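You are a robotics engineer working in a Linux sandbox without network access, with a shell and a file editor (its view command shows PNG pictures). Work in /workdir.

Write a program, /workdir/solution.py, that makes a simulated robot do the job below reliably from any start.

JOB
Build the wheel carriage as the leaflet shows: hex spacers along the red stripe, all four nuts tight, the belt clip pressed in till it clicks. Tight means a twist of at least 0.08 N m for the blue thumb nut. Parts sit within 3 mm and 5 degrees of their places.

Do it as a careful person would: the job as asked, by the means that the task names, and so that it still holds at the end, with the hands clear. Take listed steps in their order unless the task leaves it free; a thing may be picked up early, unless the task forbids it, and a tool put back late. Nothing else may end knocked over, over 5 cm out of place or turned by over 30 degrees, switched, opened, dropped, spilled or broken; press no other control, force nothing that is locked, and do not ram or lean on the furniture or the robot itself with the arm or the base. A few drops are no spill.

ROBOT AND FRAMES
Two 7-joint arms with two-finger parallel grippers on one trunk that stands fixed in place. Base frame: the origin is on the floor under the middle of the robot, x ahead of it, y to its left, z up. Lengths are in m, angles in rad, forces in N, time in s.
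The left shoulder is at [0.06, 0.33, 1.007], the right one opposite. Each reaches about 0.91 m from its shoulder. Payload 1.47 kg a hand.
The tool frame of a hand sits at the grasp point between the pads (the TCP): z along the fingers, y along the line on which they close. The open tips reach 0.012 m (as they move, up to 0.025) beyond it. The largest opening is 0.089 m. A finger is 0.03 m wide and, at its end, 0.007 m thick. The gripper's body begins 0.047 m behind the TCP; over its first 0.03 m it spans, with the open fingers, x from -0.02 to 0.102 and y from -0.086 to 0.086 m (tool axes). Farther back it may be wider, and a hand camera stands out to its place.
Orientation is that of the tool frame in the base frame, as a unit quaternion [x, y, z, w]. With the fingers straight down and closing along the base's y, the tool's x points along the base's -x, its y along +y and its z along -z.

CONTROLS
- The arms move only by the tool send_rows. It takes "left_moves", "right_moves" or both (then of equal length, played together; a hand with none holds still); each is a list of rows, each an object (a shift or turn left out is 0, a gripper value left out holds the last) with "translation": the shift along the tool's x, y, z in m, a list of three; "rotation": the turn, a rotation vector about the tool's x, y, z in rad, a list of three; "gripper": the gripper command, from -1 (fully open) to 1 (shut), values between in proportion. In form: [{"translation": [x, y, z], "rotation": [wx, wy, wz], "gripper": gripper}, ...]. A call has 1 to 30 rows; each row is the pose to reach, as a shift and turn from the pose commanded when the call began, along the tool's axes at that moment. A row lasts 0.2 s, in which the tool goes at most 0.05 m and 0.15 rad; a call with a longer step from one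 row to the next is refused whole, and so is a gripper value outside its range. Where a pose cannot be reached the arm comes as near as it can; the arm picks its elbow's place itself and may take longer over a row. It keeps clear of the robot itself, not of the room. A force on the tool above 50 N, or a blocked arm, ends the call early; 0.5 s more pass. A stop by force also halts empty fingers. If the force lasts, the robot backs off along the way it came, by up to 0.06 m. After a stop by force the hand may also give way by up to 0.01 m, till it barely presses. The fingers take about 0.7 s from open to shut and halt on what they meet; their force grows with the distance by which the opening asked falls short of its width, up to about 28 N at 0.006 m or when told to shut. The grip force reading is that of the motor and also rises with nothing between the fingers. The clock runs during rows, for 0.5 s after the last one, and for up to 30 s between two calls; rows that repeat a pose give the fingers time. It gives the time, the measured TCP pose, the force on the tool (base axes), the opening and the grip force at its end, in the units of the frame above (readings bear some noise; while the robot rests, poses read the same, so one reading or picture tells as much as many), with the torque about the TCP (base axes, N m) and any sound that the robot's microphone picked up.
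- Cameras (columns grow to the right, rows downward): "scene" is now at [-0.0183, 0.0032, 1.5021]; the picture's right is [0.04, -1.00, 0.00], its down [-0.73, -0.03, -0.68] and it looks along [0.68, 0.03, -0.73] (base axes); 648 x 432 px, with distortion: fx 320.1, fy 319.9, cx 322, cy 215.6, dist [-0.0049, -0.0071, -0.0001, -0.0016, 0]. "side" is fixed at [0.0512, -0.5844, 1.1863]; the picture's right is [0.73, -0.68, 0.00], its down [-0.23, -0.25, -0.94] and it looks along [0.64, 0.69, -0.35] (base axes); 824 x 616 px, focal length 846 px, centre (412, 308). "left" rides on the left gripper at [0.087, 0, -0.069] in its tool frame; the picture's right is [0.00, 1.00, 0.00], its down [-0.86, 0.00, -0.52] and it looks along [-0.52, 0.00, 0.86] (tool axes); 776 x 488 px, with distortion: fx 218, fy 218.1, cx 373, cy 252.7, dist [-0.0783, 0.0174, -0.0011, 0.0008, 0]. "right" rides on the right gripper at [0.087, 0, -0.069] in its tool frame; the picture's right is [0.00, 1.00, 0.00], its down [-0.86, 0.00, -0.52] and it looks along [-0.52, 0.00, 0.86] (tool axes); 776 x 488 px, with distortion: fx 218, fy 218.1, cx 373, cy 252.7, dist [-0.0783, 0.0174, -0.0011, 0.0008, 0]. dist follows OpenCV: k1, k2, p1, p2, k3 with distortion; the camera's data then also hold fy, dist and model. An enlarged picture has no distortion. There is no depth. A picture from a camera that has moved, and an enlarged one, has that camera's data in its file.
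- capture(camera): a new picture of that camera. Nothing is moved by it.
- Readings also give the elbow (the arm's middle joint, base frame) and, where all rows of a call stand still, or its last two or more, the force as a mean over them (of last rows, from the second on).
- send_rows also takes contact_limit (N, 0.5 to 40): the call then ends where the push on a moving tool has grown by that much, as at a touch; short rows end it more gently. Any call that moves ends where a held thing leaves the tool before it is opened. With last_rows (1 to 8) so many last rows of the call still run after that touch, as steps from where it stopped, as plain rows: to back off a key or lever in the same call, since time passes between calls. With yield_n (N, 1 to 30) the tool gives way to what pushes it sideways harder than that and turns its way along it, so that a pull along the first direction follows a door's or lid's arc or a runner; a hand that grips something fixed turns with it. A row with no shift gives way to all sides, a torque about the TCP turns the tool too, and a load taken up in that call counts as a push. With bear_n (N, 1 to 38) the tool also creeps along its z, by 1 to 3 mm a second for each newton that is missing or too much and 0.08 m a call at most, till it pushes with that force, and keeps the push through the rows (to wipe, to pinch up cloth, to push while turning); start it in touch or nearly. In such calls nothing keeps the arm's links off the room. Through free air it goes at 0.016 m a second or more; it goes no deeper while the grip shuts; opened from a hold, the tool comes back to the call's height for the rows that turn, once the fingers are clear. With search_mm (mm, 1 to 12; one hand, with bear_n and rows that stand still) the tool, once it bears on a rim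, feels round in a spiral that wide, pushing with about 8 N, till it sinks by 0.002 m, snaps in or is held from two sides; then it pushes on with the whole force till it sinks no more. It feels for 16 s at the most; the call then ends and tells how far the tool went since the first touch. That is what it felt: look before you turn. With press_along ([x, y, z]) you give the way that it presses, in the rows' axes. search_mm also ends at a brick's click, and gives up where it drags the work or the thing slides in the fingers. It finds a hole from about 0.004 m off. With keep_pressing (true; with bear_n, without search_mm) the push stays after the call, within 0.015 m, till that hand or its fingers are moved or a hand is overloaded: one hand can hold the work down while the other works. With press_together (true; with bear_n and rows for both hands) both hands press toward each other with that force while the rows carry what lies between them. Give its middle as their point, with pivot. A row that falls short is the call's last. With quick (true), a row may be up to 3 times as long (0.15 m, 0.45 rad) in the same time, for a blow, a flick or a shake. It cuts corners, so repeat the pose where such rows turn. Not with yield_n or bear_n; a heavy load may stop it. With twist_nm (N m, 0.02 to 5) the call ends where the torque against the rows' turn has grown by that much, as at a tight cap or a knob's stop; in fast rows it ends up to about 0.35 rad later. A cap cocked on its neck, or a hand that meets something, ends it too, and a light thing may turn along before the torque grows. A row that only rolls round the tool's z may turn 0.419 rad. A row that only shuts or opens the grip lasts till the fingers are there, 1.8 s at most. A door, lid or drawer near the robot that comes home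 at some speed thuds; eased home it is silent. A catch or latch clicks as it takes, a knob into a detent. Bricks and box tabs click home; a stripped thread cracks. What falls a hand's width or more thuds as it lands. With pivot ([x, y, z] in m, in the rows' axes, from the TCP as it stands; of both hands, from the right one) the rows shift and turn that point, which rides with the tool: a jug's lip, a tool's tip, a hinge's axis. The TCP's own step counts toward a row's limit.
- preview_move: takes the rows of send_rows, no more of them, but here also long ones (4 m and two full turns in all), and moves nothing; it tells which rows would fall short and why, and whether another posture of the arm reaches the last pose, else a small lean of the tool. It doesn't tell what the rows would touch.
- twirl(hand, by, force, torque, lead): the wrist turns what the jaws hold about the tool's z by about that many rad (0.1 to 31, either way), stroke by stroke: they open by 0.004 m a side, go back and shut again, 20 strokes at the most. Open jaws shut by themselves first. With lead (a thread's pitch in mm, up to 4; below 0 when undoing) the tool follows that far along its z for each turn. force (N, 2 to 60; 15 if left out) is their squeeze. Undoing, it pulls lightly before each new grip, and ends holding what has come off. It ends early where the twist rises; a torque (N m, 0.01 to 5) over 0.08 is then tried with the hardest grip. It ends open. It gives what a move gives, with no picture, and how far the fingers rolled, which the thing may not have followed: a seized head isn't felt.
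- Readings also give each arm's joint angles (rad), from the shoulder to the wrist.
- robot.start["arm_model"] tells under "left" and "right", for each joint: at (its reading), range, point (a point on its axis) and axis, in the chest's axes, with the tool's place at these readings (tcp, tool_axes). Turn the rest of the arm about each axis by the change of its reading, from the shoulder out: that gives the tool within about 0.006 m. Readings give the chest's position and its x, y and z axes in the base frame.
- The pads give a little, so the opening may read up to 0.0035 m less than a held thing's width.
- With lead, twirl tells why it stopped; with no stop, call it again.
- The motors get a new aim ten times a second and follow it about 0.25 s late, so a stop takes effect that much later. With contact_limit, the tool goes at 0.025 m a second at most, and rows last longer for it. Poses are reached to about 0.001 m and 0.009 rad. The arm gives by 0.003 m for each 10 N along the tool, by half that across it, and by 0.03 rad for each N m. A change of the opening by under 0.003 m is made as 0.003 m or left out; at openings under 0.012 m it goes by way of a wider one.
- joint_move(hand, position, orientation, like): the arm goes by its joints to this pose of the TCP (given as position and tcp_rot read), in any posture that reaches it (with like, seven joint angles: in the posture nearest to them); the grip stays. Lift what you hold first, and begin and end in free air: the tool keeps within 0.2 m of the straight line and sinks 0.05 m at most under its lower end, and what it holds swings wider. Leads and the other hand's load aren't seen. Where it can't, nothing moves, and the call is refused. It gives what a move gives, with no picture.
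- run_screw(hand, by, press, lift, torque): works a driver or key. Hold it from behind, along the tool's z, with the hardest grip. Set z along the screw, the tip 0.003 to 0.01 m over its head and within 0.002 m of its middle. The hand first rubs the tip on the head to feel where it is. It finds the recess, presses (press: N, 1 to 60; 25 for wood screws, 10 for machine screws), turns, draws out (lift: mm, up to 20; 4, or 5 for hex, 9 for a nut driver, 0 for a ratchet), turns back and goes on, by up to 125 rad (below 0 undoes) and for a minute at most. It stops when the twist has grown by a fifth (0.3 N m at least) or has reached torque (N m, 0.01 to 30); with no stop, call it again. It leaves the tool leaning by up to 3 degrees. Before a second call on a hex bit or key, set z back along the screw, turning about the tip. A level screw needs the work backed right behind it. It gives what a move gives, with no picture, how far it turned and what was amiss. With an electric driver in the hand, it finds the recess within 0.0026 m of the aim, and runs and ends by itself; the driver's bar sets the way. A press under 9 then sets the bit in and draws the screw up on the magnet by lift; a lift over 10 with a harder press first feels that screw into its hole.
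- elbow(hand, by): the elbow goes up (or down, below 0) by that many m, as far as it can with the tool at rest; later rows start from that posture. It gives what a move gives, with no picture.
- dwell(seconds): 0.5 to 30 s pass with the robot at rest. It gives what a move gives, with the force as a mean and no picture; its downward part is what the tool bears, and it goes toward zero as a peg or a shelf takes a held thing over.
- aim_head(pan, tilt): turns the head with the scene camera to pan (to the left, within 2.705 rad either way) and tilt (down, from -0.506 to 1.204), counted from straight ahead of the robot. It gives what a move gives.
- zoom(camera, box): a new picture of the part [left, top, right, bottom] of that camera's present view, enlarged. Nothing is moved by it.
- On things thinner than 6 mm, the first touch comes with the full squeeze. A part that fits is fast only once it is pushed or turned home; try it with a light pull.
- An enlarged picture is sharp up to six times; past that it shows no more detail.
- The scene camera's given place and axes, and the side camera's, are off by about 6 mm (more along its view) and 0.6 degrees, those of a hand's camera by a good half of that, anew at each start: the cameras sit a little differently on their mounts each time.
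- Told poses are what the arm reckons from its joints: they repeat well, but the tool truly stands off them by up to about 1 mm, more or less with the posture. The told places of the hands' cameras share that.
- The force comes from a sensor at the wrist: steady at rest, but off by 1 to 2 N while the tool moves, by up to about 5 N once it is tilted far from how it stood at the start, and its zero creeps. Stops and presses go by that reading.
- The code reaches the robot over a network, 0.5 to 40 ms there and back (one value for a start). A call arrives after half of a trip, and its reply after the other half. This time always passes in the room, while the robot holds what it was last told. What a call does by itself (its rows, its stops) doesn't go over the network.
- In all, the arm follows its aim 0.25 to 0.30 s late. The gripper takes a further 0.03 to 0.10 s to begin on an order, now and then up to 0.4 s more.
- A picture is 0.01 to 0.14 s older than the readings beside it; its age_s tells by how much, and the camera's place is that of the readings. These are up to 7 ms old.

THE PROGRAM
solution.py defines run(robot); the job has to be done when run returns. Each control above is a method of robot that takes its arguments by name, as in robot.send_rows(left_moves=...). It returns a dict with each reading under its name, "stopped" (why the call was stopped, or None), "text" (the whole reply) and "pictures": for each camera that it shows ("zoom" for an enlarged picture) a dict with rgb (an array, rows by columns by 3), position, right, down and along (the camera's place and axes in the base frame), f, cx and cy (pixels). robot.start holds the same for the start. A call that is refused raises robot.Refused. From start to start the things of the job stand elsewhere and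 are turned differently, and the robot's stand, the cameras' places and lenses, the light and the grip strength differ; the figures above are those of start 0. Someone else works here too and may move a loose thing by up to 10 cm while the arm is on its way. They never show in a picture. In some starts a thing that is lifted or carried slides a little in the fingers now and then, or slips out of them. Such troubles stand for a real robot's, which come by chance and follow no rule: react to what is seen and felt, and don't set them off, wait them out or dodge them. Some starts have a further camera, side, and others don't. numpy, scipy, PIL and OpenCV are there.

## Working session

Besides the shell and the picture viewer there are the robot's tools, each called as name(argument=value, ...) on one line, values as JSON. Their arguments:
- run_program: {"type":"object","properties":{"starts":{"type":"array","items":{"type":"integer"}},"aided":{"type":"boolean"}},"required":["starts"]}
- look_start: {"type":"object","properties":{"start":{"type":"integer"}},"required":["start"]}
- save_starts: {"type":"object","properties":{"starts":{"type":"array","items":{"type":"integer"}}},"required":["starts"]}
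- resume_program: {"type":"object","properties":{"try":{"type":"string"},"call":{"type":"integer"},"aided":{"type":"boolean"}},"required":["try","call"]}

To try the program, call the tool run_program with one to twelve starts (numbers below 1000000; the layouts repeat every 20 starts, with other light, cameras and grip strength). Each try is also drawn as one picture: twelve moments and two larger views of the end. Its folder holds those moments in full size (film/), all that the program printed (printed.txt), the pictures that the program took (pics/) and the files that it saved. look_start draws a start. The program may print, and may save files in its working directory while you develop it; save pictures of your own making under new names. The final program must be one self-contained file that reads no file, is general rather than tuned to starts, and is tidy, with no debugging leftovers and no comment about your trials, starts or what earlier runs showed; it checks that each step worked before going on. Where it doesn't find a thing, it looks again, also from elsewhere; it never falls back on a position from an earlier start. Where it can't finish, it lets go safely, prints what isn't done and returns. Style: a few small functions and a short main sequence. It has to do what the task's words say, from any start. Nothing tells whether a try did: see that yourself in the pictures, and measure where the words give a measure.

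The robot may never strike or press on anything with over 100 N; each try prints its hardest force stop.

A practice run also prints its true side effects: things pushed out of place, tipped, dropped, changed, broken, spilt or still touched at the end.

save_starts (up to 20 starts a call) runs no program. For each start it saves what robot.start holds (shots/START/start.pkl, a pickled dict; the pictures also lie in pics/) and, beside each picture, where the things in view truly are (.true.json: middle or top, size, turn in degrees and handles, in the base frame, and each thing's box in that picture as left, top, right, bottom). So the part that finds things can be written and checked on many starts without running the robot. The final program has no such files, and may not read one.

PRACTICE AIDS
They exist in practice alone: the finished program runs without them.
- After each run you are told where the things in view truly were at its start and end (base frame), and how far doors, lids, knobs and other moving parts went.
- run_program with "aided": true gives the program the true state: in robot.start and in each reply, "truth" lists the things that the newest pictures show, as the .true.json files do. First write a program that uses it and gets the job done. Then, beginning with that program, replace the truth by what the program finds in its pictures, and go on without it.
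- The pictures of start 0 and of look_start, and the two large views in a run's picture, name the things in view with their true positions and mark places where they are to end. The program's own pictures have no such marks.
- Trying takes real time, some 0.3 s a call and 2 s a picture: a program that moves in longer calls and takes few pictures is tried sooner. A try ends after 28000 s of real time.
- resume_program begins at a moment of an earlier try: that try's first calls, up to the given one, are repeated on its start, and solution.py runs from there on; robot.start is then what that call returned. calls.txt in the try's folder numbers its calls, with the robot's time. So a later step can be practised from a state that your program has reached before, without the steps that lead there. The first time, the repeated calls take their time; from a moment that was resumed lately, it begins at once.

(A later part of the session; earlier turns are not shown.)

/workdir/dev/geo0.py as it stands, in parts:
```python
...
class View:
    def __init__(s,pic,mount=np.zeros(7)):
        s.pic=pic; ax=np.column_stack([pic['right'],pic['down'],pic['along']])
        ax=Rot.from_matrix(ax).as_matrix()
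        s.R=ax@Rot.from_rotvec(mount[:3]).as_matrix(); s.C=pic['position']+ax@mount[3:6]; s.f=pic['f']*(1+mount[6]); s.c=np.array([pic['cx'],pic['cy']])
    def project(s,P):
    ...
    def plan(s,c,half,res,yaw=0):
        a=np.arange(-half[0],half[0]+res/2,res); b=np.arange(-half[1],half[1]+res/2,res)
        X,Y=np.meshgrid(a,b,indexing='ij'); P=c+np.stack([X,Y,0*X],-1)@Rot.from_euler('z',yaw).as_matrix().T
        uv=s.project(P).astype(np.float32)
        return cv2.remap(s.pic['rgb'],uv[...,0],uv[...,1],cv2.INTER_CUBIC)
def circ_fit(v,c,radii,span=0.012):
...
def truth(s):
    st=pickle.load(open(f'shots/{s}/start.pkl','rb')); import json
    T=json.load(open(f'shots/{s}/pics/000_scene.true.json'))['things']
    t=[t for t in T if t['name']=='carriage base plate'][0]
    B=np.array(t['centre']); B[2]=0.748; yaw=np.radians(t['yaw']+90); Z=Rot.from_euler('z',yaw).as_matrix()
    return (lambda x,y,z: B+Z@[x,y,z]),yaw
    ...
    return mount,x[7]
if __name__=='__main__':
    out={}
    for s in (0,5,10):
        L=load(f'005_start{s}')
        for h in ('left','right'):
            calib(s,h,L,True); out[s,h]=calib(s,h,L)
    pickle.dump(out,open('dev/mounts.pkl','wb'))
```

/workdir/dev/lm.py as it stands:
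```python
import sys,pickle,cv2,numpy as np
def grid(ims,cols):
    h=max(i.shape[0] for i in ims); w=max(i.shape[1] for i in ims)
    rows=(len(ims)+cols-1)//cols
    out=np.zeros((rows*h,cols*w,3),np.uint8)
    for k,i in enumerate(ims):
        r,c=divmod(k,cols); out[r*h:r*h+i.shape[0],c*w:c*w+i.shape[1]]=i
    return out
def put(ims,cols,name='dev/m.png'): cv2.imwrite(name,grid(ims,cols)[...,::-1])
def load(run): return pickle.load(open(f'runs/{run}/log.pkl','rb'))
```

```bash
cd /workdir; cat > dev/geo1.py <<'E'
import sys; sys.path.insert(0,'dev')
from geo0 import *
from scipy.signal import find_peaks
M=pickle.load(open('dev/mounts.pkl','rb'))
def peaks(prof,x,thr=0.12):
    g=np.linalg.norm(np.gradient(np.sqrt(prof+10),axis=0),axis=1); p,_=find_peaks(g,height=thr*g.max(),prominence=0.08*g.max())
    return ' '.join('%.2f(%.0f)'%(x[i]*1000,100*g[i]/g.max()) for i in p)
ims=[]
for s in (0,5):
    L=load(f'005_start{s}'); W,yaw=truth(s)
    for name,h,r in (('round',0.009,[0.006]),('hex',0.009,[0.0027]),('wheel',0.011,[0.0068,0.0042]),('nut',0.012,[0.0078])):
        l=[l for l in L if l['tag']==name][0]; m,dz=M[s,l['hand']]; v=View(l['pic'],m)
        q,rs,sc=circ_fit(v,l['at']+[0,0,dz],r,0.004)
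        im=v.plan(q,(0.014,0.014),0.00005).astype(np.float32)
        pol=cv2.warpPolar(im,(280,360),(280,280),280,cv2.INTER_LINEAR)
        print(s,name,'far',peaks(pol[30:150].mean(0),np.arange(280)*0.00005),'| near',peaks(pol[210:330].mean(0),np.arange(280)*0.00005))
    # plate holes
    ls=[l for l in L if l['tag']=='plate']; m,dz=M[s,'left']
    for l in (ls[0],ls[2]):
        v=View(l['pic'],m); H=[circ_fit(v,W(0.055+a*0.018,0.175+b*0.033,0.013+dz),[0.003],0.004) for a in(-1,1) for b in(-1,1)]
        P=np.array([h[0] for h in H]); print('holes',np.linalg.norm(P[0]-P[1])*1000,np.linalg.norm(P[2]-P[3])*1000,np.linalg.norm(P[0]-P[2])*1000,np.linalg.norm(P[1]-P[3])*1000,[round(h[1][0]*1000,2) for h in H],P.mean(0)*1000)
    c=P.mean(0); d=P[1]+P[3]-P[0]-P[2]; yw=np.arctan2(-d[0],d[1])
    for z in (0,0.006):
        im=v.plan(c+[0,0,z],(0.034,0.05),0.00005,yw).astype(np.float32)
        print('plate z',z,'x',peaks(im[:,950:1050].mean(1),np.arange(im.shape[0])*0.00005-0.034,0.05),'| y',peaks(im[660:700].mean(0),np.arange(im.shape[1])*0.00005-0.05,0.05))
    if s==0: ims.append(cv2.resize(im[400:960,700:1300].astype(np.uint8),None,fx=1,fy=1))
    ls=[l for l in L if l['tag']=='clip']; m,dz=M[s,'right']
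    for z in (0.018,0.02,0.022):
      for l in ls:
        v=View(l['pic'],m); im=v.plan(W(0.05,-0.185,z+dz),(0.03,0.025),0.00005,yaw).astype(np.float32)
        print('clip z',z,'x',peaks(im[:,450:650].mean(1),np.arange(im.shape[0])*0.00005-0.03),'| y',peaks(im[500:540].mean(0),np.arange(im.shape[1])*0.00005-0.025))
    ls=[l for l in L if l['tag']=='base']; m,dz=M[s,'left']
    for l in ls:
        v=View(l['pic'],m)
        for z in (0.006,):
            im=v.plan(W(0,0,z+dz),(0.04,0.055),0.00005,yaw).astype(np.float32)
            print('base z',z,'x',peaks(im[:,1000:1200].mean(1),np.arange(im.shape[0])*0.00005-0.04,0.03),'| y',peaks(im[1420:1460].mean(0),np.arange(im.shape[1])*0.00005-0.055,0.03))
        H=[circ_fit(v,W(a*0.018,b*0.032,0.052+dz),[0.0015],0.003) for a in(-1,1) for b in(-1,1)]
        print('tips',[(np.round(h[0][:2]*1000,2).tolist(),np.round(h[1]*1000,2).tolist(),round(float(h[2]),2)) for h in H])
        if s==0: ims+=[v.plan(H[k][0],(0.014,0.008),0.00005,yaw) for k in (1,3)]
put(ims,5)
E
python3 dev/geo1.py
```

```text
0 round far 2.35(100) 6.10(56) | near 3.10(100) 6.10(90)
0 hex far 2.70(100) 6.15(16) | near 2.70(100) 6.20(32)
0 wheel far 2.35(100) 3.25(31) 4.55(27) 6.90(24) 8.00(54) 9.75(13) 10.45(28) | near 3.20(100) 4.55(40) 6.95(43) 8.05(96)
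0 nut far 2.60(100) 3.35(21) 8.00(92) | near 0.35(18) 0.70(18) 3.15(100) 7.95(62) 8.50(19) 9.15(12)
holes 64.23628064925245 64.22108500397043 40.07118096783103 40.106483563551386 [np.float64(2.95), np.float64(3.0), np.float64(2.94), np.float64(2.99)] [789.335 162.597 761.019]
holes 64.27204123179098 64.25005436593459 40.118984569888326 40.14416929679679 [np.float64(2.96), np.float64(3.05), np.float64(2.96), np.float64(3.04)] [789.085 162.565 761.019]
plate z 0 x -30.75(56) -29.05(100) -9.85(16) -6.20(16) -2.45(77) -1.30(69) -1.00(71) 1.60(13) 4.50(35) 7.85(62) 29.15(55) | y -44.25(100) -43.85(23) -12.85(12) -9.85(49) -7.65(27) -7.30(15) 4.85(11) 7.20(21) 7.55(21) 8.60(59) 44.05(74)
plate z 0.006 x -33.50(56) -31.90(100) -13.35(16) -9.85(16) -6.25(77) -5.15(68) -4.85(71) -2.35(13) 0.45(35) 3.65(61) 24.15(55) | y -42.60(100) -42.20(23) -9.50(50) -7.25(33) 7.15(12) 8.20(53) 42.40(77)
clip z 0.018 x -19.45(16) -18.05(26) -16.25(26) -13.00(44) -12.40(85) -5.90(62) -0.35(68) 0.50(100) 2.45(73) 8.05(63) | y -7.90(12) -7.70(13) -2.25(92) -1.95(88) 14.05(12) 21.30(44) 21.85(100)
clip z 0.018 x -19.40(12) -17.75(26) -16.25(28) -13.35(31) -12.65(85) -12.40(21) -6.20(50) -0.75(88) 0.00(100) 2.05(59) 7.65(78) | y -2.15(100) -1.90(76) 21.40(38) 21.90(95)
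clip z 0.018 x -12.55(38) -10.60(36) -10.15(39) -6.40(52) -0.90(59) -0.05(100) 0.20(23) 1.90(64) 7.45(60) | y -14.65(12) -4.15(14) -2.15(100) 21.35(36) 21.90(97) 23.00(14)
clip z 0.02 x -21.10(16) -19.75(27) -17.95(26) -14.75(44) -14.15(84) -7.75(63) -2.25(66) -1.45(100) 0.45(73) 6.00(63) | y -19.85(13) -7.50(15) -3.50(18) -2.25(87) -1.95(74) 11.65(12) 19.75(12) 21.00(40) 21.55(100)
clip z 0.02 x -21.00(13) -19.30(27) -17.90(29) -15.05(32) -14.35(85) -14.10(21) -8.00(49) -2.70(88) -1.95(100) 0.05(58) 5.55(78) | y -2.10(100) -1.85(77) 20.95(32) 21.45(93)
clip z 0.02 x -13.55(38) -11.65(35) -11.20(39) -7.45(52) -2.00(58) -1.20(100) 0.75(63) 6.25(57) | y -23.00(14) -6.35(12) -5.40(13) -2.15(99) -2.00(88) -1.85(82) 21.10(36) 21.65(100)
clip z 0.022 x -22.80(16) -21.45(27) -19.65(26) -16.50(44) -15.95(83) -9.60(62) -4.20(67) -3.35(100) -1.50(73) 3.95(63) | y -2.10(100) -0.75(69) 0.30(66) 1.15(70) 2.30(66) 3.10(68) 4.25(75) 5.00(79) 6.20(75) 7.05(86) 8.10(75) 8.95(87) 9.40(15) 10.15(69) 10.90(81) 11.55(12) 12.05(82) 12.80(83) 14.00(80) 14.75(83) 15.15(17) 15.90(74) 16.65(70) 17.85(80) 18.70(68) 19.90(70) 20.75(88) 21.15(49)
clip z 0.022 x -22.55(13) -20.90(28) -19.50(29) -16.65(32) -16.05(85) -15.80(22) -9.85(50) -4.65(87) -3.90(100) -1.95(58) 3.45(77) | y -1.95(100) -0.65(68) 0.45(69) 1.25(67) 2.35(67) 3.15(66) 4.30(64) 5.10(77) 6.20(71) 7.00(64) 8.15(71) 8.90(71) 10.05(64) 10.85(68) 11.95(64) 12.75(70) 13.90(65) 14.70(66) 15.80(70) 16.60(61) 17.70(70) 18.50(61) 19.65(68) 20.40(64)
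clip z 0.022 x -14.55(38) -12.65(36) -12.20(40) -8.50(52) -3.15(58) -2.35(100) -2.05(24) -0.40(63) 5.00(59) | y -23.50(13) -22.65(12) -6.30(14) -5.30(13) -2.10(100) -1.80(77) -0.70(14) 0.50(19) 1.40(22) 2.40(17) 3.25(19) 4.30(19) 5.15(23) 6.40(18) 7.10(18) 8.30(22) 9.15(21) 10.30(24) 11.10(18) 12.15(21) 13.00(23) 14.15(25) 14.95(17) 16.05(20) 16.85(23) 17.85(16) 18.65(16) 19.90(15) 20.85(42) 21.40(94)
base z 0.006 x -30.95(100) 30.55(23) 34.65(13) | y -49.00(98) -48.65(24) -48.35(26) -46.45(100) -38.35(59) -34.55(14) -33.05(49) 21.55(8) 32.50(59) 36.90(17) 37.80(56) 45.65(61) 47.45(41) 47.85(73) 48.20(95)
tips [([714.77, -45.04], [1.57], 0.48), ([714.59, 19.66], [1.55], 0.95), ([755.22, -44.9], [1.46], 0.69), ([755.03, 19.85], [1.51], 0.85)]
base z 0.006 x -30.50(100) 29.95(25) 34.30(16) | y -48.75(96) -48.40(43) -48.05(33) -46.20(86) -38.10(56) -33.75(19) -32.95(47) 32.50(59) 37.60(51) 45.45(68) 47.30(46) 47.70(79) 48.10(100)
tips [([714.06, -44.79], [2.3], 0.5), ([714.51, 19.64], [1.55], 0.93), ([754.93, -44.72], [1.51], 0.52), ([754.76, 19.76], [1.51], 0.84)]
5 round far 2.35(100) 3.25(22) 6.05(50) | near 3.15(100) 6.05(93)
5 hex far 2.70(100) 6.10(18) | near 2.70(100) 6.10(23)
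5 wheel far 2.35(100) 3.25(57) 4.55(19) 7.00(17) 8.00(50) 9.80(13) 10.45(18) | near 3.25(100) 4.55(32) 7.00(35) 8.05(93) 8.30(13) 13.30(12)
5 nut far 2.65(100) 3.30(47) 8.05(91) | near 0.95(16) 1.70(13) 3.25(100) 8.05(58) 8.60(14)
holes 63.77824678908961 63.69874236399659 39.70958524942698 39.7187434722446 [np.float64(2.92), np.float64(2.99), np.float64(2.91), np.float64(2.95)] [789.266 159.891 760.957]
holes 63.93918998098562 63.86204808838554 39.83602542843039 39.83960085382833 [np.float64(2.94), np.float64(3.02), np.float64(2.93), np.float64(3.0)] [789.718 160.108 760.957]
plate z 0 x -30.50(40) -28.85(100) -28.50(41) -2.45(24) -1.40(39) -1.05(46) 4.45(40) 7.70(65) 9.60(32) 28.95(47) | y -43.95(100) -43.60(38) -9.85(25) -7.70(34) -7.25(28) 7.25(20) 8.40(28) 43.85(86)
plate z 0.006 x -33.15(41) -31.55(100) -31.25(43) -6.15(24) -5.10(41) -4.75(48) 0.55(41) 3.70(68) 5.50(33) 24.15(48) | y -42.55(14) -42.25(100) -41.90(37) -9.35(21) -8.15(9) -7.20(33) -6.90(16) 8.25(23) 42.40(91)
clip z 0.018 x -16.80(23) -16.00(18) -13.25(43) -12.80(88) -12.40(32) -6.00(49) -0.45(73) 0.00(51) 0.35(100) 0.75(35) 2.35(58) 2.55(59) 8.10(70) | y -16.90(15) -1.05(16) -0.85(14) 0.10(94) 24.25(100)
clip z 0.018 x -18.35(27) -16.60(30) -13.60(33) -13.15(27) -12.80(100) -12.60(25) -12.25(16) -6.30(50) -0.50(92) 0.30(96) 2.25(50) 8.00(93) | y -5.35(12) -0.60(84) 23.20(24) 23.60(100)
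clip z 0.018 x -12.95(43) -10.80(42) -10.50(62) -6.55(50) -1.00(79) -0.15(100) 0.15(33) 1.90(59) 7.50(93) | y -0.15(100) 23.40(27) 23.90(95)
clip z 0.02 x -21.90(12) -18.60(23) -17.80(19) -15.05(43) -14.65(89) -14.25(32) -7.90(50) -2.45(76) -2.00(54) -1.65(100) -1.30(36) 0.50(59) 5.95(70) | y -18.30(12) -10.90(13) -3.85(12) -1.75(14) 0.10(94) 12.90(13) 23.45(21) 23.95(100)
clip z 0.02 x -20.05(28) -18.35(30) -15.40(34) -14.95(28) -14.60(100) -14.05(15) -8.25(51) -2.60(91) -1.80(99) 0.15(53) 5.75(96) | y -21.00(12) -13.35(16) -2.65(12) -0.55(87) 16.30(14) 22.70(19) 23.15(100) 23.55(13)
clip z 0.02 x -14.00(43) -11.90(41) -11.60(60) -7.70(50) -2.20(77) -1.35(100) -1.05(32) 0.65(58) 6.20(92) | y -20.60(12) -1.10(15) -0.15(100) 23.15(23) 23.65(93)
clip z 0.022 x -20.35(23) -19.60(19) -16.90(43) -16.50(89) -16.10(32) -9.85(50) -4.45(75) -4.00(51) -3.70(100) -3.35(35) -1.55(59) 3.85(70) | y 0.15(59) 1.50(79) 1.85(24) 2.65(66) 2.90(19) 3.45(68) 4.35(18) 4.55(80) 5.10(21) 5.40(57) 6.50(59) 7.40(59) 8.20(20) 8.50(66) 9.40(61) 10.45(69) 11.05(21) 11.30(69) 12.40(61) 13.30(63) 14.40(65) 14.95(30) 15.20(100) 16.35(85) 16.85(19) 17.15(75) 17.50(18) 18.30(78) 19.15(76) 20.00(30) 20.25(92) 20.50(32) 21.10(63) 21.95(17) 22.15(73) 23.20(50)
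clip z 0.022 x -21.75(28) -20.05(30) -17.20(34) -16.75(28) -16.45(99) -16.20(23) -15.90(16) -10.20(49) -4.65(89) -3.85(100) -1.95(51) 3.50(94) | y -0.45(77) -0.25(31) 0.90(67) 1.95(68) 2.80(100) 3.90(77) 4.75(72) 5.80(95) 6.70(68) 7.75(88) 8.60(79) 9.70(80) 10.55(82) 10.75(24) 11.60(80) 12.45(72) 13.35(22) 13.55(86) 14.40(72) 15.50(68) 16.35(81) 17.40(80) 18.25(90) 19.15(22) 19.35(100) 20.20(71) 21.05(20) 21.25(80) 22.00(49)
clip z 0.022 x -15.05(42) -12.95(40) -12.65(59) -8.80(49) -3.40(74) -2.55(100) -2.25(32) -0.60(58) 4.90(91) | y -22.05(15) -15.30(14) -13.60(13) -4.25(13) -2.05(12) -0.10(100) 1.30(51) 1.55(14) 2.35(43) 3.25(48) 3.50(17) 4.30(63) 5.15(53) 6.00(20) 6.25(58) 6.55(16) 6.80(16) 7.15(56) 8.25(72) 9.10(60) 9.35(22) 9.90(22) 10.20(56) 11.05(54) 12.10(62) 13.00(60) 14.10(61) 14.65(18) 14.95(59) 15.80(23) 16.05(69) 16.45(17) 16.95(57) 18.05(56) 18.85(59) 20.00(66) 20.55(20) 20.85(66) 22.00(63) 22.20(19) 22.85(40) 23.35(86)
base z 0.006 x -29.10(100) 30.70(30) 34.95(18) | y -47.60(90) -47.30(38) -47.00(38) -45.05(100) -37.20(54) -33.05(13) -31.95(41) 32.90(52) 38.20(62) 46.35(85) 48.25(38) 48.60(56) 48.95(91)
tips [([712.81, -46.08], [1.51], 0.48), ([713.67, 18.09], [1.51], 0.75), ([752.84, -46.72], [1.47], 0.64), ([753.73, 17.48], [1.48], 0.47)]
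base z 0.006 x -29.85(100) 30.40(38) 34.50(25) | y -47.55(88) -47.20(58) -46.85(50) -44.90(100) -37.20(61) -32.00(39) 32.75(54) 37.90(62) 46.30(80) 48.15(47) 48.55(64) 48.90(96)
tips [([712.29, -45.83], [2.21], 0.46), ([713.75, 18.09], [1.55], 0.76), ([752.81, -46.72], [1.47], 0.49), ([753.71, 17.44], [1.49], 0.45)]
```

View /workdir/dev/m.png

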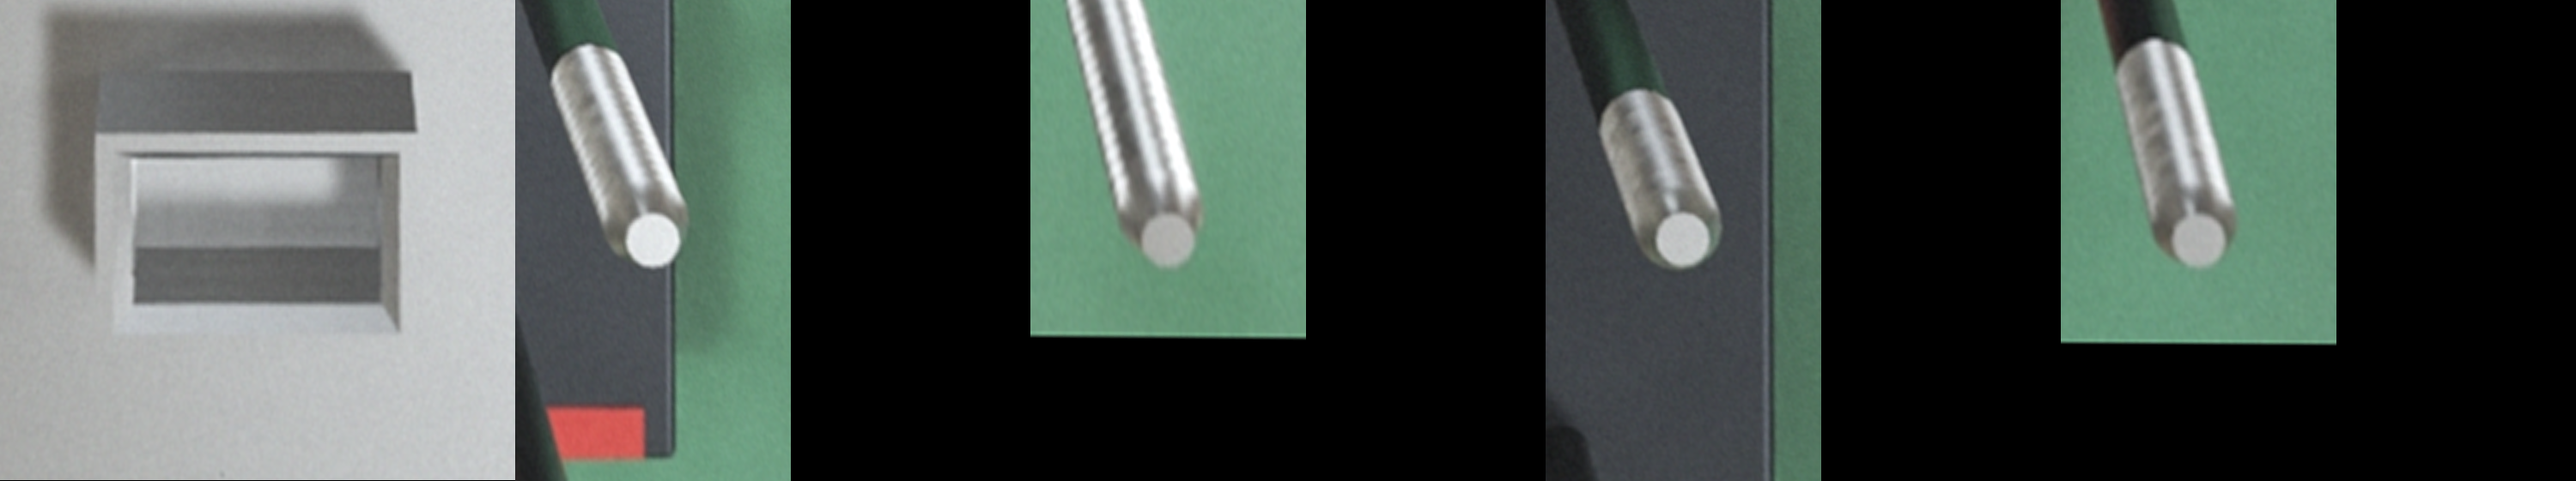

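```bash
cd /workdir; cat > dev/p1_vision.py <<'E'
"""Builds the wheel carriage of the leaflet with two arms and their hand cameras.

Lengths are in m. A pose is [x, y, z, yaw] of the middle of a part's underside; at yaw 0 a
part's long side lies along y and the base's red stripe points away from the robot.
"""
import cv2
import numpy as np
from scipy.optimize import least_squares
from scipy.spatial.transform import Rotation

MM = 0.001
UP = np.array([0.0, 0.0, 1.0])

# The kit.
HEIGHT = dict(round=9 * MM, hex=9 * MM, wheel=11 * MM, nut=12 * MM, plate=4 * MM, clip=18.5 * MM, base=6 * MM)
WIDTH = dict(round=12 * MM, hex=12 * MM, wheel=24 * MM, nut=16 * MM, plate=19 * MM, clip=24 * MM, base=69 * MM)
POSTS = np.array([[20, 32, 0], [20, -32, 0], [-20, 32, 0], [-20, -32, 0]]) * MM  # stripe side first
POST_TOP = 52.5 * MM
SOCKET = 6 * MM
PLATE_STAND = 9 * MM


# ---------------------------------------------------------------- shapes

def spin(yaw):
    return Rotation.from_euler('z', yaw).as_matrix()


def place(points, pose):
    return points @ spin(pose[3]).T + pose[:3]


def line(a, b, count):
    """Edge samples from a to b (given in mm), each a short segment along the edge."""
    a, b = np.array(a) * MM, np.array(b) * MM
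    middles = a + (np.arange(count)[:, None] + 0.5) / count * (b - a)
    half = (b - a) / np.linalg.norm(b - a) * 0.1 * MM
    return np.stack([middles - half, middles + half], 1)


def ring(radius, z, count, middle=0.0, arc=2 * np.pi):
    angles = middle + ((np.arange(count)[:, None] + 0.5) / count - 0.5) * arc + [-0.02, 0.02]
    return np.stack([radius * np.cos(angles), radius * np.sin(angles), z + 0 * angles], -1) * MM


def polygon(corners, z, count):
    return np.vstack([line([*a, z], [*b, z], count) for a, b in zip(corners, np.roll(corners, -1, 0))])


def rectangle(half_x, half_y, z, count):
    return polygon(np.array([[1, 1], [-1, 1], [-1, -1], [1, -1]]) * [half_x, half_y], z, count)


def thread(post, eye):
    """The bright threaded end of a post as seen from eye."""
    bearing = np.arctan2(*(eye - post)[1::-1])
    x, y, top = -2.5 * np.sin(bearing), 2.5 * np.cos(bearing), POST_TOP / MM
    sides = [line([s * x, s * y, top - 12], [s * x, s * y, top - 2.5], 10) for s in (1, -1)]
    return np.vstack(sides + [ring(1.5, top, 20)]) + post


def outline(kind, eye):
    """The edges by which a thing is known, in its own frame."""
    top = HEIGHT.get(kind, 0) / MM
    if kind == 'round':
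        edges = [ring(6.0, top, 48), ring(3.15, top, 24)]
    elif kind == 'hex':
        corners = [6.93 * np.array([np.cos(a), np.sin(a)]) for a in np.arange(6) * np.pi / 3]
        edges = [polygon(corners, top, 8), ring(2.7, top, 30)]
    elif kind == 'wheel':
        edges = [ring(8.0, top, 40), ring(6.95, top, 30), ring(4.55, top, 30)]
    elif kind == 'nut':
        edges = [ring(8.0, top, 54), ring(3.25, top, 20)]
    elif kind == 'plate':
        edges = [rectangle(29, 44, top, 24)] + [ring(3.0, top, 12) + post for post in POSTS]
    elif kind == 'clip':
        edges = [rectangle(6.9, 12, top, 14)]
    elif kind == 'base':
        edges = [rectangle(34, 48, top, 20), rectangle(2, 46, top, 12)[[*range(12, 24), 5, 29]] + [32 * MM, 0, 0]]
    else:
        edges = [thread(post, eye) for post in POSTS]
    return np.vstack(edges)


# ---------------------------------------------------------------- seeing

def slopes(rgb):
    """Colour gradients along the columns and the rows, evened out over light and shade."""
    tone = cv2.GaussianBlur(np.sqrt(rgb.astype(np.float32) + 8), (0, 0), 0.9)
    return cv2.Sobel(tone, -1, 1, 0) / 8, cv2.Sobel(tone, -1, 0, 1) / 8


def sample(image, pixels):
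    pixels = pixels.astype(np.float32)
    return cv2.remap(image, pixels[..., 0], pixels[..., 1], cv2.INTER_CUBIC)


class View:
    """An undistorted picture; mount is the turn and shift of the camera off its told place."""

    def __init__(self, picture, mount):
        told = Rotation.from_matrix(np.column_stack([picture[k] for k in ('right', 'down', 'along')]))
        self.picture, self.rgb = picture, picture['rgb']
        self.axes = (told * Rotation.from_rotvec(mount[:3])).as_matrix()
        self.eye = picture['position'] + told.apply(mount[3:])
        self.f, self.centre = picture['f'], np.array([picture['cx'], picture['cy']])

    def project(self, points):
        local = (points - self.eye) @ self.axes
        return self.f * local[..., :2] / np.maximum(local[..., 2:], 1e-6) + self.centre

    def on_level(self, pixels, z):
        rays = np.concatenate([(pixels - self.centre) / self.f, np.ones_like(pixels[..., :1])], -1) @ self.axes.T
        return self.eye + rays * (z - self.eye[2]) / rays[..., 2:]

    def plan(self, corner, shape, cell):
        """The level plane through corner as seen from above; rows run along x, columns along y."""
        x, y = np.mgrid[:shape[0], :shape[1]] * cell
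        return sample(self.rgb, self.project(corner + np.stack([x, y, 0 * x], -1)))

    def edges(self, kind, pose):
        return outline(kind, spin(-pose[3]) @ (self.eye - pose[:3]))


def search(view, kind, guess, span, turns=(0.0,), count=1):
    """The poses within span (in x and y) of guess at which the outline matches best."""
    top = guess[2] + HEIGHT.get(kind, POST_TOP)
    cell = np.linalg.norm(view.eye - [*guess[:2], top]) / view.f
    traces = [view.on_level(view.project(place(view.edges(kind, pose), pose)), top)[..., :2] - guess[:2]
              for pose in guess + np.outer(turns, [0, 0, 0, 1])]
    rim, reach = int(np.abs(traces).max() / cell) + 2, np.ceil(np.ones(2) * span / cell).astype(int)
    gy, gx = slopes(view.plan(np.r_[guess[:2] - (reach + rim) * cell, top], 2 * (reach + rim) + 1, cell))
    xx, yy, xy = (gx * gx).sum(2), (gy * gy).sum(2), (gx * gy).sum(2)
    field = np.dstack([yy - xx, -2 * xy]) / (xx + yy + 0.2 ** 2)[..., None]
    scores = []
    for trace in traces:
        angle = 2 * np.arctan2(*(trace[:, 1] - trace[:, 0]).T[::-1])
        template = np.zeros((2 * rim + 1, 2 * rim + 1, 2), np.float32)
        rows, columns = np.round(trace.mean(1) / cell).astype(int).T + rim
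        np.add.at(template, (rows, columns), np.c_[np.cos(angle), np.sin(angle)] / len(trace))
        scores.append(cv2.matchTemplate(field, template, cv2.TM_CCORR))
    best, turn = np.max(scores, 0), np.argmax(scores, 0)
    poses = []
    for _ in range(count):
        row, column = np.unravel_index(best.argmax(), best.shape)
        poses.append(guess + np.r_[([row, column] - reach) * cell, 0, turns[turn[row, column]]])
        cv2.circle(best, (int(column), int(row)), int(8 * MM / cell), -1.0, -1)
    return poses


def fit(view, kind, pose, free):
    """Refines the free entries of pose on the picture's edges; also gives the share of edges met."""
    pose, (gu, gv), edges = pose.copy(), slopes(view.rgb), view.edges(kind, pose)

    def misses(values):
        pose[free] = values
        return ((view.project(place(edges.mean(1), pose)) - targets) * normals).sum(1)

    for reach in (4.0, 2.5, 1.75):
        ends = view.project(place(edges, pose))
        normals = (ends[:, 1] - ends[:, 0])[:, ::-1] * [1, -1]
        normals /= np.linalg.norm(normals, axis=1, keepdims=True)
        steps = np.arange(-reach, reach + 0.01, 0.125)
        probes = ends.mean(1)[:, None] + steps[:, None] * normals[:, None]
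        u, v, (nu, nv) = sample(gu, probes), sample(gv, probes), normals.T[..., None, None]
        across, along = np.linalg.norm(u * nu + v * nv, axis=2), np.linalg.norm(u * nv - v * nu, axis=2)
        peak = np.arange(len(edges)), across.argmax(1)
        good = (across[peak] > np.maximum(0.12, 2 * along[peak])) & (np.abs(steps[peak[1]]) < reach)
        targets = probes[peak]
        if good.sum() < 12:
            return pose, 0.0
        result = least_squares(lambda values: misses(values)[good], pose[free], loss='cauchy', f_scale=0.4,
                               x_scale=np.array([MM, MM, MM, 0.02])[free])
        met = good & (np.abs(misses(result.x)) < 1.0)
    return pose, met.mean()
E
cat > dev/t1.py <<'E'
import sys,time; sys.path.insert(0,'dev')
from lm import *
from geo0 import truth
from p1_vision import *
np.set_printoptions(precision=2,suppress=True,linewidth=200)
M=pickle.load(open('dev/mounts.pkl','rb'))
def over(v,kind,pose,pad=25,scale=1):
    uv=v.project(place(v.edges(kind,pose).mean(1),pose)); im=cv2.resize(v.rgb,None,fx=scale,fy=scale,interpolation=cv2.INTER_CUBIC)
    uv=(uv+0.5)*scale-0.5
    for u in uv: cv2.circle(im,(int(round(u[0]*16)),int(round(u[1]*16))),10,(255,0,255),-1,cv2.LINE_AA,4)
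    a=np.maximum(uv.min(0)-pad,0).astype(int); b=(uv.max(0)+pad).astype(int)
    return im[a[1]:b[1],a[0]:b[0]]
if __name__=='__main__':
  ims=[]
  for s in (0,5,10):
    L=load(f'005_start{s}'); W,yaw=truth(s)
    for l in L:
        m,dz=M[s,l['hand']]; v=View(l['pic'],m[:6]); kind=l['tag'].split('_')[0]
        if kind in('cal','survey'): continue
        kinds=[kind] if kind!='base' else ['base','posts']
        for k in kinds:
            g=np.r_[l['at']+[0,0,dz-HEIGHT[kind]],yaw]
            if kind=='base': g[2]=0.748+dz
            if kind=='clip': g[1]+=0.01; g[2]=0.748+dz
            t=time.time(); p=search(v,k,g,0.006,(0,))[0]; t1=time.time()
            fr=[0,1] if k in('round','wheel','nut') else [0,1,3]
            p,q=fit(v,k,p,fr); t2=time.time(); p2,q2=fit(v,k,p,fr+[2])
            print(s,l['tag'],k,(p-g)*[1e3,1e3,1e3,57.3],'%.2f'%q,'zfree',(p2-g)*[1e3,1e3,1e3,57.3],'%.2f'%q2,'%.2f %.2f'%(t1-t,t2-t1))
            if s==5 and k in('base','posts','clip'): ims.append(over(v,k,p2))
  put(ims,4)
E
python3 dev/t1.py
```

```text
0 plate plate [-0.71 -0.38  0.    0.08] 0.83 zfree [-1.14 -0.46  0.5   0.15] 0.99 0.08 0.02
0 plate plate [-0.93 -0.57  0.    0.1 ] 0.47 zfree [-1.3  -0.77  0.48  0.16] 0.93 0.10 0.02
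0 plate plate [-0.96 -0.4   0.    0.15] 0.74 zfree [-1.23 -0.5   0.49  0.19] 0.99 0.06 0.01
0 base base [ 0.73 -0.38  0.    0.21] 0.56 zfree [ 0.58 -0.38  0.16  0.23] 0.55 0.06 0.01
0 base posts [-0.59 -0.36  0.    0.  ] 0.46 zfree [-1.3  -0.64  0.71  0.13] 0.84 0.05 0.02
0 base base [ 0.32 -0.09  0.    0.21] 0.59 zfree [ 0.08 -0.06  0.35  0.24] 0.61 0.05 0.01
0 base posts [-0.61 -0.41  0.    0.17] 0.53 zfree [-1.17 -0.58  0.82  0.18] 0.74 0.04 0.02
0 round round [-0.49  0.04  0.    0.  ] 0.64 zfree [-1.98 -0.04  2.22  0.  ] 0.96 0.01 0.01
0 round round [-0.09  0.11  0.    0.  ] 0.75 zfree [-1.36  0.03  1.49  0.  ] 0.94 0.01 0.01
0 round round [0.15 0.01 0.   0.  ] 0.54 zfree [-1.66  0.1   1.8   0.  ] 0.99 0.01 0.01
0 round_grip round [0.17 0.01 0.   0.  ] 0.43 zfree [-1.66 -0.08  1.85  0.  ] 0.79 0.01 0.01
0 round_held round [-1.13  0.02  0.    0.  ] 0.43 zfree [-3.47  0.    2.07  0.  ] 0.69 0.01 0.01
0 hex hex [-0.45  0.18  0.    0.25] 1.00 zfree [-1.25  0.16  1.2   0.23] 1.00 0.01 0.01
0 hex hex [-0.52  0.03  0.   -0.  ] 1.00 zfree [-1.21  0.02  0.83  0.24] 0.99 0.01 0.01
0 hex hex [-0.43  0.09  0.   -1.35] 0.78 zfree [-1.62  0.07  1.16  0.14] 1.00 0.01 0.01
0 hex_grip hex [-0.45 -0.17  0.   -0.88] 0.73 zfree [-1.54 -0.19  1.07  0.28] 0.77 0.01 0.01
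0 hex_held hex [-1.45 -0.09  0.    0.19] 0.77 zfree [-1.92 -0.09  0.46  0.16] 0.77 0.01 0.01
0 clip clip [ 0.65 -0.26  0.   -0.01] 0.93 zfree [ 0.27 -0.29  0.38  0.01] 0.93 0.01 0.01
0 clip clip [ 0.23 -0.16  0.   -0.09] 0.88 zfree [ 0.6  -0.14 -0.38 -0.1 ] 0.93 0.01 0.01
0 clip clip [ 0.26 -0.13  0.    0.03] 0.91 zfree [ 0.35 -0.12 -0.16  0.01] 0.91 0.01 0.01
0 wheel wheel [1.03 0.6  0.   0.  ] 1.00 zfree [ 1.07  0.6  -0.07  0.  ] 1.00 0.01 0.01
0 wheel wheel [0.88 0.58 0.   0.  ] 1.00 zfree [ 1.16  0.58 -0.36  0.  ] 1.00 0.01 0.01
0 wheel wheel [0.94 0.55 0.   0.  ] 1.00 zfree [ 1.08  0.55 -0.15  0.  ] 1.00 0.01 0.01
0 wheel_grip wheel [1.05 0.41 0.   0.  ] 1.00 zfree [1.05 0.41 0.01 0.  ] 1.00 0.01 0.01
0 wheel_held wheel [0.46 0.54 0.   0.  ] 0.57 zfree [ 1.68  0.54 -1.14  0.  ] 1.00 0.01 0.01
0 nut nut [0.71 0.81 0.   0.  ] 0.73 zfree [ 0.81  0.81 -0.16  0.  ] 0.72 0.01 0.01
0 nut nut [0.55 0.67 0.   0.  ] 0.65 zfree [ 1.1   0.7  -0.66  0.  ] 0.66 0.01 0.01
0 nut nut [0.98 0.71 0.   0.  ] 0.76 zfree [0.96 0.71 0.02 0.  ] 0.76 0.01 0.01
0 nut_grip nut [0.97 0.65 0.   0.  ] 0.76 zfree [ 1.16  0.65 -0.19  0.  ] 0.74 0.01 0.01
0 nut_held nut [0.41 0.43 0.   0.  ] 0.76 zfree [ 0.6   0.41 -0.2   0.  ] 0.72 0.01 0.01
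5 plate plate [-1.67  1.    0.    0.19] 0.60 zfree [-1.08  0.79 -0.77  0.21] 0.99 0.06 0.01
5 plate plate [-1.68  1.34  0.    0.21] 0.46 zfree [-1.28  1.11 -0.54  0.18] 0.92 0.09 0.02
5 plate plate [-1.24  1.11  0.    0.17] 0.74 zfree [-1.    1.02 -0.5   0.17] 0.99 0.06 0.02
5 base base [0.97 0.96 0.   0.17] 0.64 zfree [ 1.    0.96 -0.03  0.17] 0.63 0.05 0.01
5 base posts [-0.19  0.69  0.    0.14] 0.78 zfree [-0.1   0.68 -0.14  0.12] 0.80 0.04 0.01
5 base base [0.56 1.08 0.   0.19] 0.50 zfree [ 0.89  0.98 -0.49  0.19] 0.68 0.05 0.01
5 base posts [-0.11  0.68  0.    0.14] 0.71 zfree [-0.09  0.68 -0.04  0.14] 0.71 0.04 0.02
5 round round [-0.74  0.99  0.    0.  ] 0.97 zfree [-1.08  1.02  0.56  0.  ] 0.97 0.01 0.01
5 round round [-0.78  1.16  0.    0.  ] 0.93 zfree [-1.04  1.18  0.34  0.  ] 0.94 0.01 0.01
5 round round [-0.43  1.35  0.    0.  ] 0.97 zfree [-0.87  1.38  0.47  0.  ] 0.99 0.01 0.01
5 round_grip round [-0.48  0.71  0.    0.  ] 0.83 zfree [-0.91  0.72  0.47  0.  ] 0.81 0.01 0.02
5 round_held round [-1.17  1.13  0.    0.  ] 0.72 zfree [-1.14  1.13 -0.02  0.  ] 0.75 0.01 0.01
5 hex hex [-1.17  1.3   0.    0.25] 1.00 zfree [-0.98  1.29 -0.33  0.25] 1.00 0.01 0.01
5 hex hex [-1.05  1.35  0.    0.25] 1.00 zfree [-1.03  1.35 -0.03  0.26] 1.00 0.01 0.01
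5 hex hex [-1.02  1.47  0.    0.29] 1.00 zfree [-1.25  1.48  0.24  0.29] 1.00 0.01 0.01
5 hex_grip hex [-1.12  0.44  0.    0.26] 0.78 zfree [-1.19  0.44  0.08  0.25] 0.78 0.01 0.01
5 hex_held hex [-2.33  0.26  0.   -0.57] 0.79 zfree [-2.56  0.27  0.24 -0.44] 0.76 0.01 0.01
5 clip clip [0.78 2.16 0.   0.57] 0.73 zfree [0.18 2.14 0.54 0.59] 0.88 0.01 0.01
5 clip clip [0.68 1.5  0.   0.53] 0.71 zfree [0.44 1.48 0.2  0.53] 0.79 0.02 0.01
5 clip clip [0.3  1.87 0.   0.54] 0.91 zfree [0.05 1.85 0.47 0.56] 0.91 0.01 0.01
5 wheel wheel [0.31 1.72 0.   0.  ] 1.00 zfree [0.2  1.73 0.17 0.  ] 1.00 0.01 0.01
5 wheel wheel [0.32 1.43 0.   0.  ] 1.00 zfree [0.14 1.43 0.21 0.  ] 1.00 0.01 0.01
5 wheel wheel [0.56 1.52 0.   0.  ] 0.99 zfree [0.16 1.53 0.39 0.  ] 1.00 0.01 0.01
5 wheel_grip wheel [0.48 0.09 0.   0.  ] 1.00 zfree [0.1  0.11 0.37 0.  ] 1.00 0.01 0.01
5 wheel_held wheel [0.7  0.62 0.   0.  ] 1.00 zfree [0.69 0.62 0.   0.  ] 1.00 0.01 0.01
5 nut nut [0.28 2.02 0.   0.  ] 0.74 zfree [-0.08  2.04  0.57  0.  ] 0.74 0.01 0.01
5 nut nut [-0.    1.97  0.    0.  ] 0.59 zfree [-0.48  1.96  0.55  0.  ] 0.68 0.01 0.01
5 nut nut [0.57 1.92 0.   0.  ] 0.64 zfree [-0.27  1.89  0.76  0.  ] 0.74 0.01 0.01
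5 nut_grip nut [0.55 0.14 0.   0.  ] 0.66 zfree [-0.12  0.17  0.59  0.  ] 0.72 0.01 0.01
5 nut_held nut [ 1.02 -0.39  0.    0.  ] 0.47 zfree [-0.46 -0.33  1.26  0.  ] 0.77 0.01 0.01
10 plate plate [-0.77  1.21  0.    0.38] 0.99 zfree [-0.87  1.22  0.12  0.37] 1.00 0.05 0.01
10 plate plate [-0.96  1.55  0.    0.36] 0.90 zfree [-0.98  1.55  0.02  0.36] 0.90 0.12 0.01
10 plate plate [-0.97  1.52  0.    0.37] 0.99 zfree [-0.89  1.5  -0.15  0.38] 0.98 0.06 0.01
10 base base [1.99 1.09 0.   0.51] 0.50 zfree [ 2.2   1.11 -0.22  0.39] 0.53 0.06 0.01
10 base posts [0.34 1.01 0.   0.17] 0.64 zfree [0.26 1.01 0.34 0.39] 0.76 0.05 0.01
10 base base [1.46 1.25 0.   0.46] 0.55 zfree [ 1.5   1.25 -0.05  0.43] 0.53 0.05 0.01
10 base posts [0.51 0.9  0.   0.44] 0.80 zfree [0.33 0.89 0.41 0.41] 0.79 0.04 0.02
10 round round [-0.08  1.11  0.    0.  ] 0.89 zfree [-1.    1.15  1.49  0.  ] 0.92 0.01 0.01
10 round round [-0.02  1.01  0.    0.  ] 0.65 zfree [-1.04  1.11  1.38  0.  ] 0.94 0.01 0.01
10 round round [-0.13  1.11  0.    0.  ] 0.69 zfree [-1.1   1.24  1.    0.  ] 0.97 0.01 0.03
10 round_grip round [0.12 0.64 0.   0.  ] 0.57 zfree [-1.27  0.82  1.36  0.  ] 0.81 0.01 0.01
10 round_held round [0.15 0.67 0.   0.  ] 0.53 zfree [-1.17  0.88  1.34  0.  ] 0.75 0.01 0.01
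10 hex hex [-0.62  1.51  0.    0.27] 1.00 zfree [-1.15  1.55  0.86  0.32] 1.00 0.01 0.01
10 hex hex [-0.54  1.55  0.    0.36] 1.00 zfree [-1.05  1.59  0.67  0.34] 1.00 0.01 0.01
10 hex hex [-0.23  1.62  0.   -0.52] 0.86 zfree [-1.23  1.7   1.05  0.47] 1.00 0.01 0.02
10 hex_grip hex [-0.36  0.79  0.    0.05] 0.69 zfree [-1.43  0.89  1.14 -0.1 ] 0.77 0.01 0.01
10 hex_held hex [-1.23  0.31  0.    0.83] 0.78 zfree [-2.05  0.38  0.84  0.53] 0.79 0.01 0.01
10 clip clip [ 1.97 -0.27  0.   -0.03] 0.86 zfree [ 0.67 -0.32  1.36  0.43] 0.91 0.01 0.01
10 clip clip [ 1.7   0.06  0.   -0.06] 0.68 zfree [ 0.78 -0.09  0.91  0.25] 0.80 0.01 0.02
10 clip clip [1.65 0.07 0.   0.14] 0.77 zfree [ 0.61 -0.12  1.75  0.34] 0.89 0.01 0.01
10 wheel wheel [ 0.89 -0.28  0.    0.  ] 1.00 zfree [ 0.75 -0.27  0.22  0.  ] 1.00 0.01 0.01
10 wheel wheel [ 0.96 -0.26  0.    0.  ] 1.00 zfree [ 0.86 -0.24  0.14  0.  ] 1.00 0.01 0.01
10 wheel wheel [ 0.99 -0.11  0.    0.  ] 1.00 zfree [ 0.68 -0.07  0.34  0.  ] 1.00 0.01 0.01
10 wheel_grip wheel [ 1.17 -0.06  0.    0.  ] 1.00 zfree [ 0.75 -0.01  0.45  0.  ] 1.00 0.01 0.01
10 wheel_held wheel [ 0.14 -0.72  0.    0.  ] 1.00 zfree [ 0.11 -0.71  0.04  0.  ] 1.00 0.01 0.01
10 nut nut [1.03 0.08 0.   0.  ] 0.73 zfree [0.57 0.14 0.75 0.  ] 0.74 0.01 0.01
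10 nut nut [1.11 0.09 0.   0.  ] 0.46 zfree [-1.45  0.36  3.05  0.  ] 0.53 0.01 0.01
10 nut nut [1.14 0.29 0.   0.  ] 0.69 zfree [0.29 0.4  0.86 0.  ] 0.88 0.01 0.01
10 nut_grip nut [ 1.   -0.16  0.    0.  ] 0.69 zfree [ 0.3  -0.05  0.72  0.  ] 0.80 0.01 0.01
10 nut_held nut [ 0.31 -0.04  0.    0.  ] 0.74 zfree [-0.09  0.02  0.41  0.  ] 0.74 0.01 0.01
```

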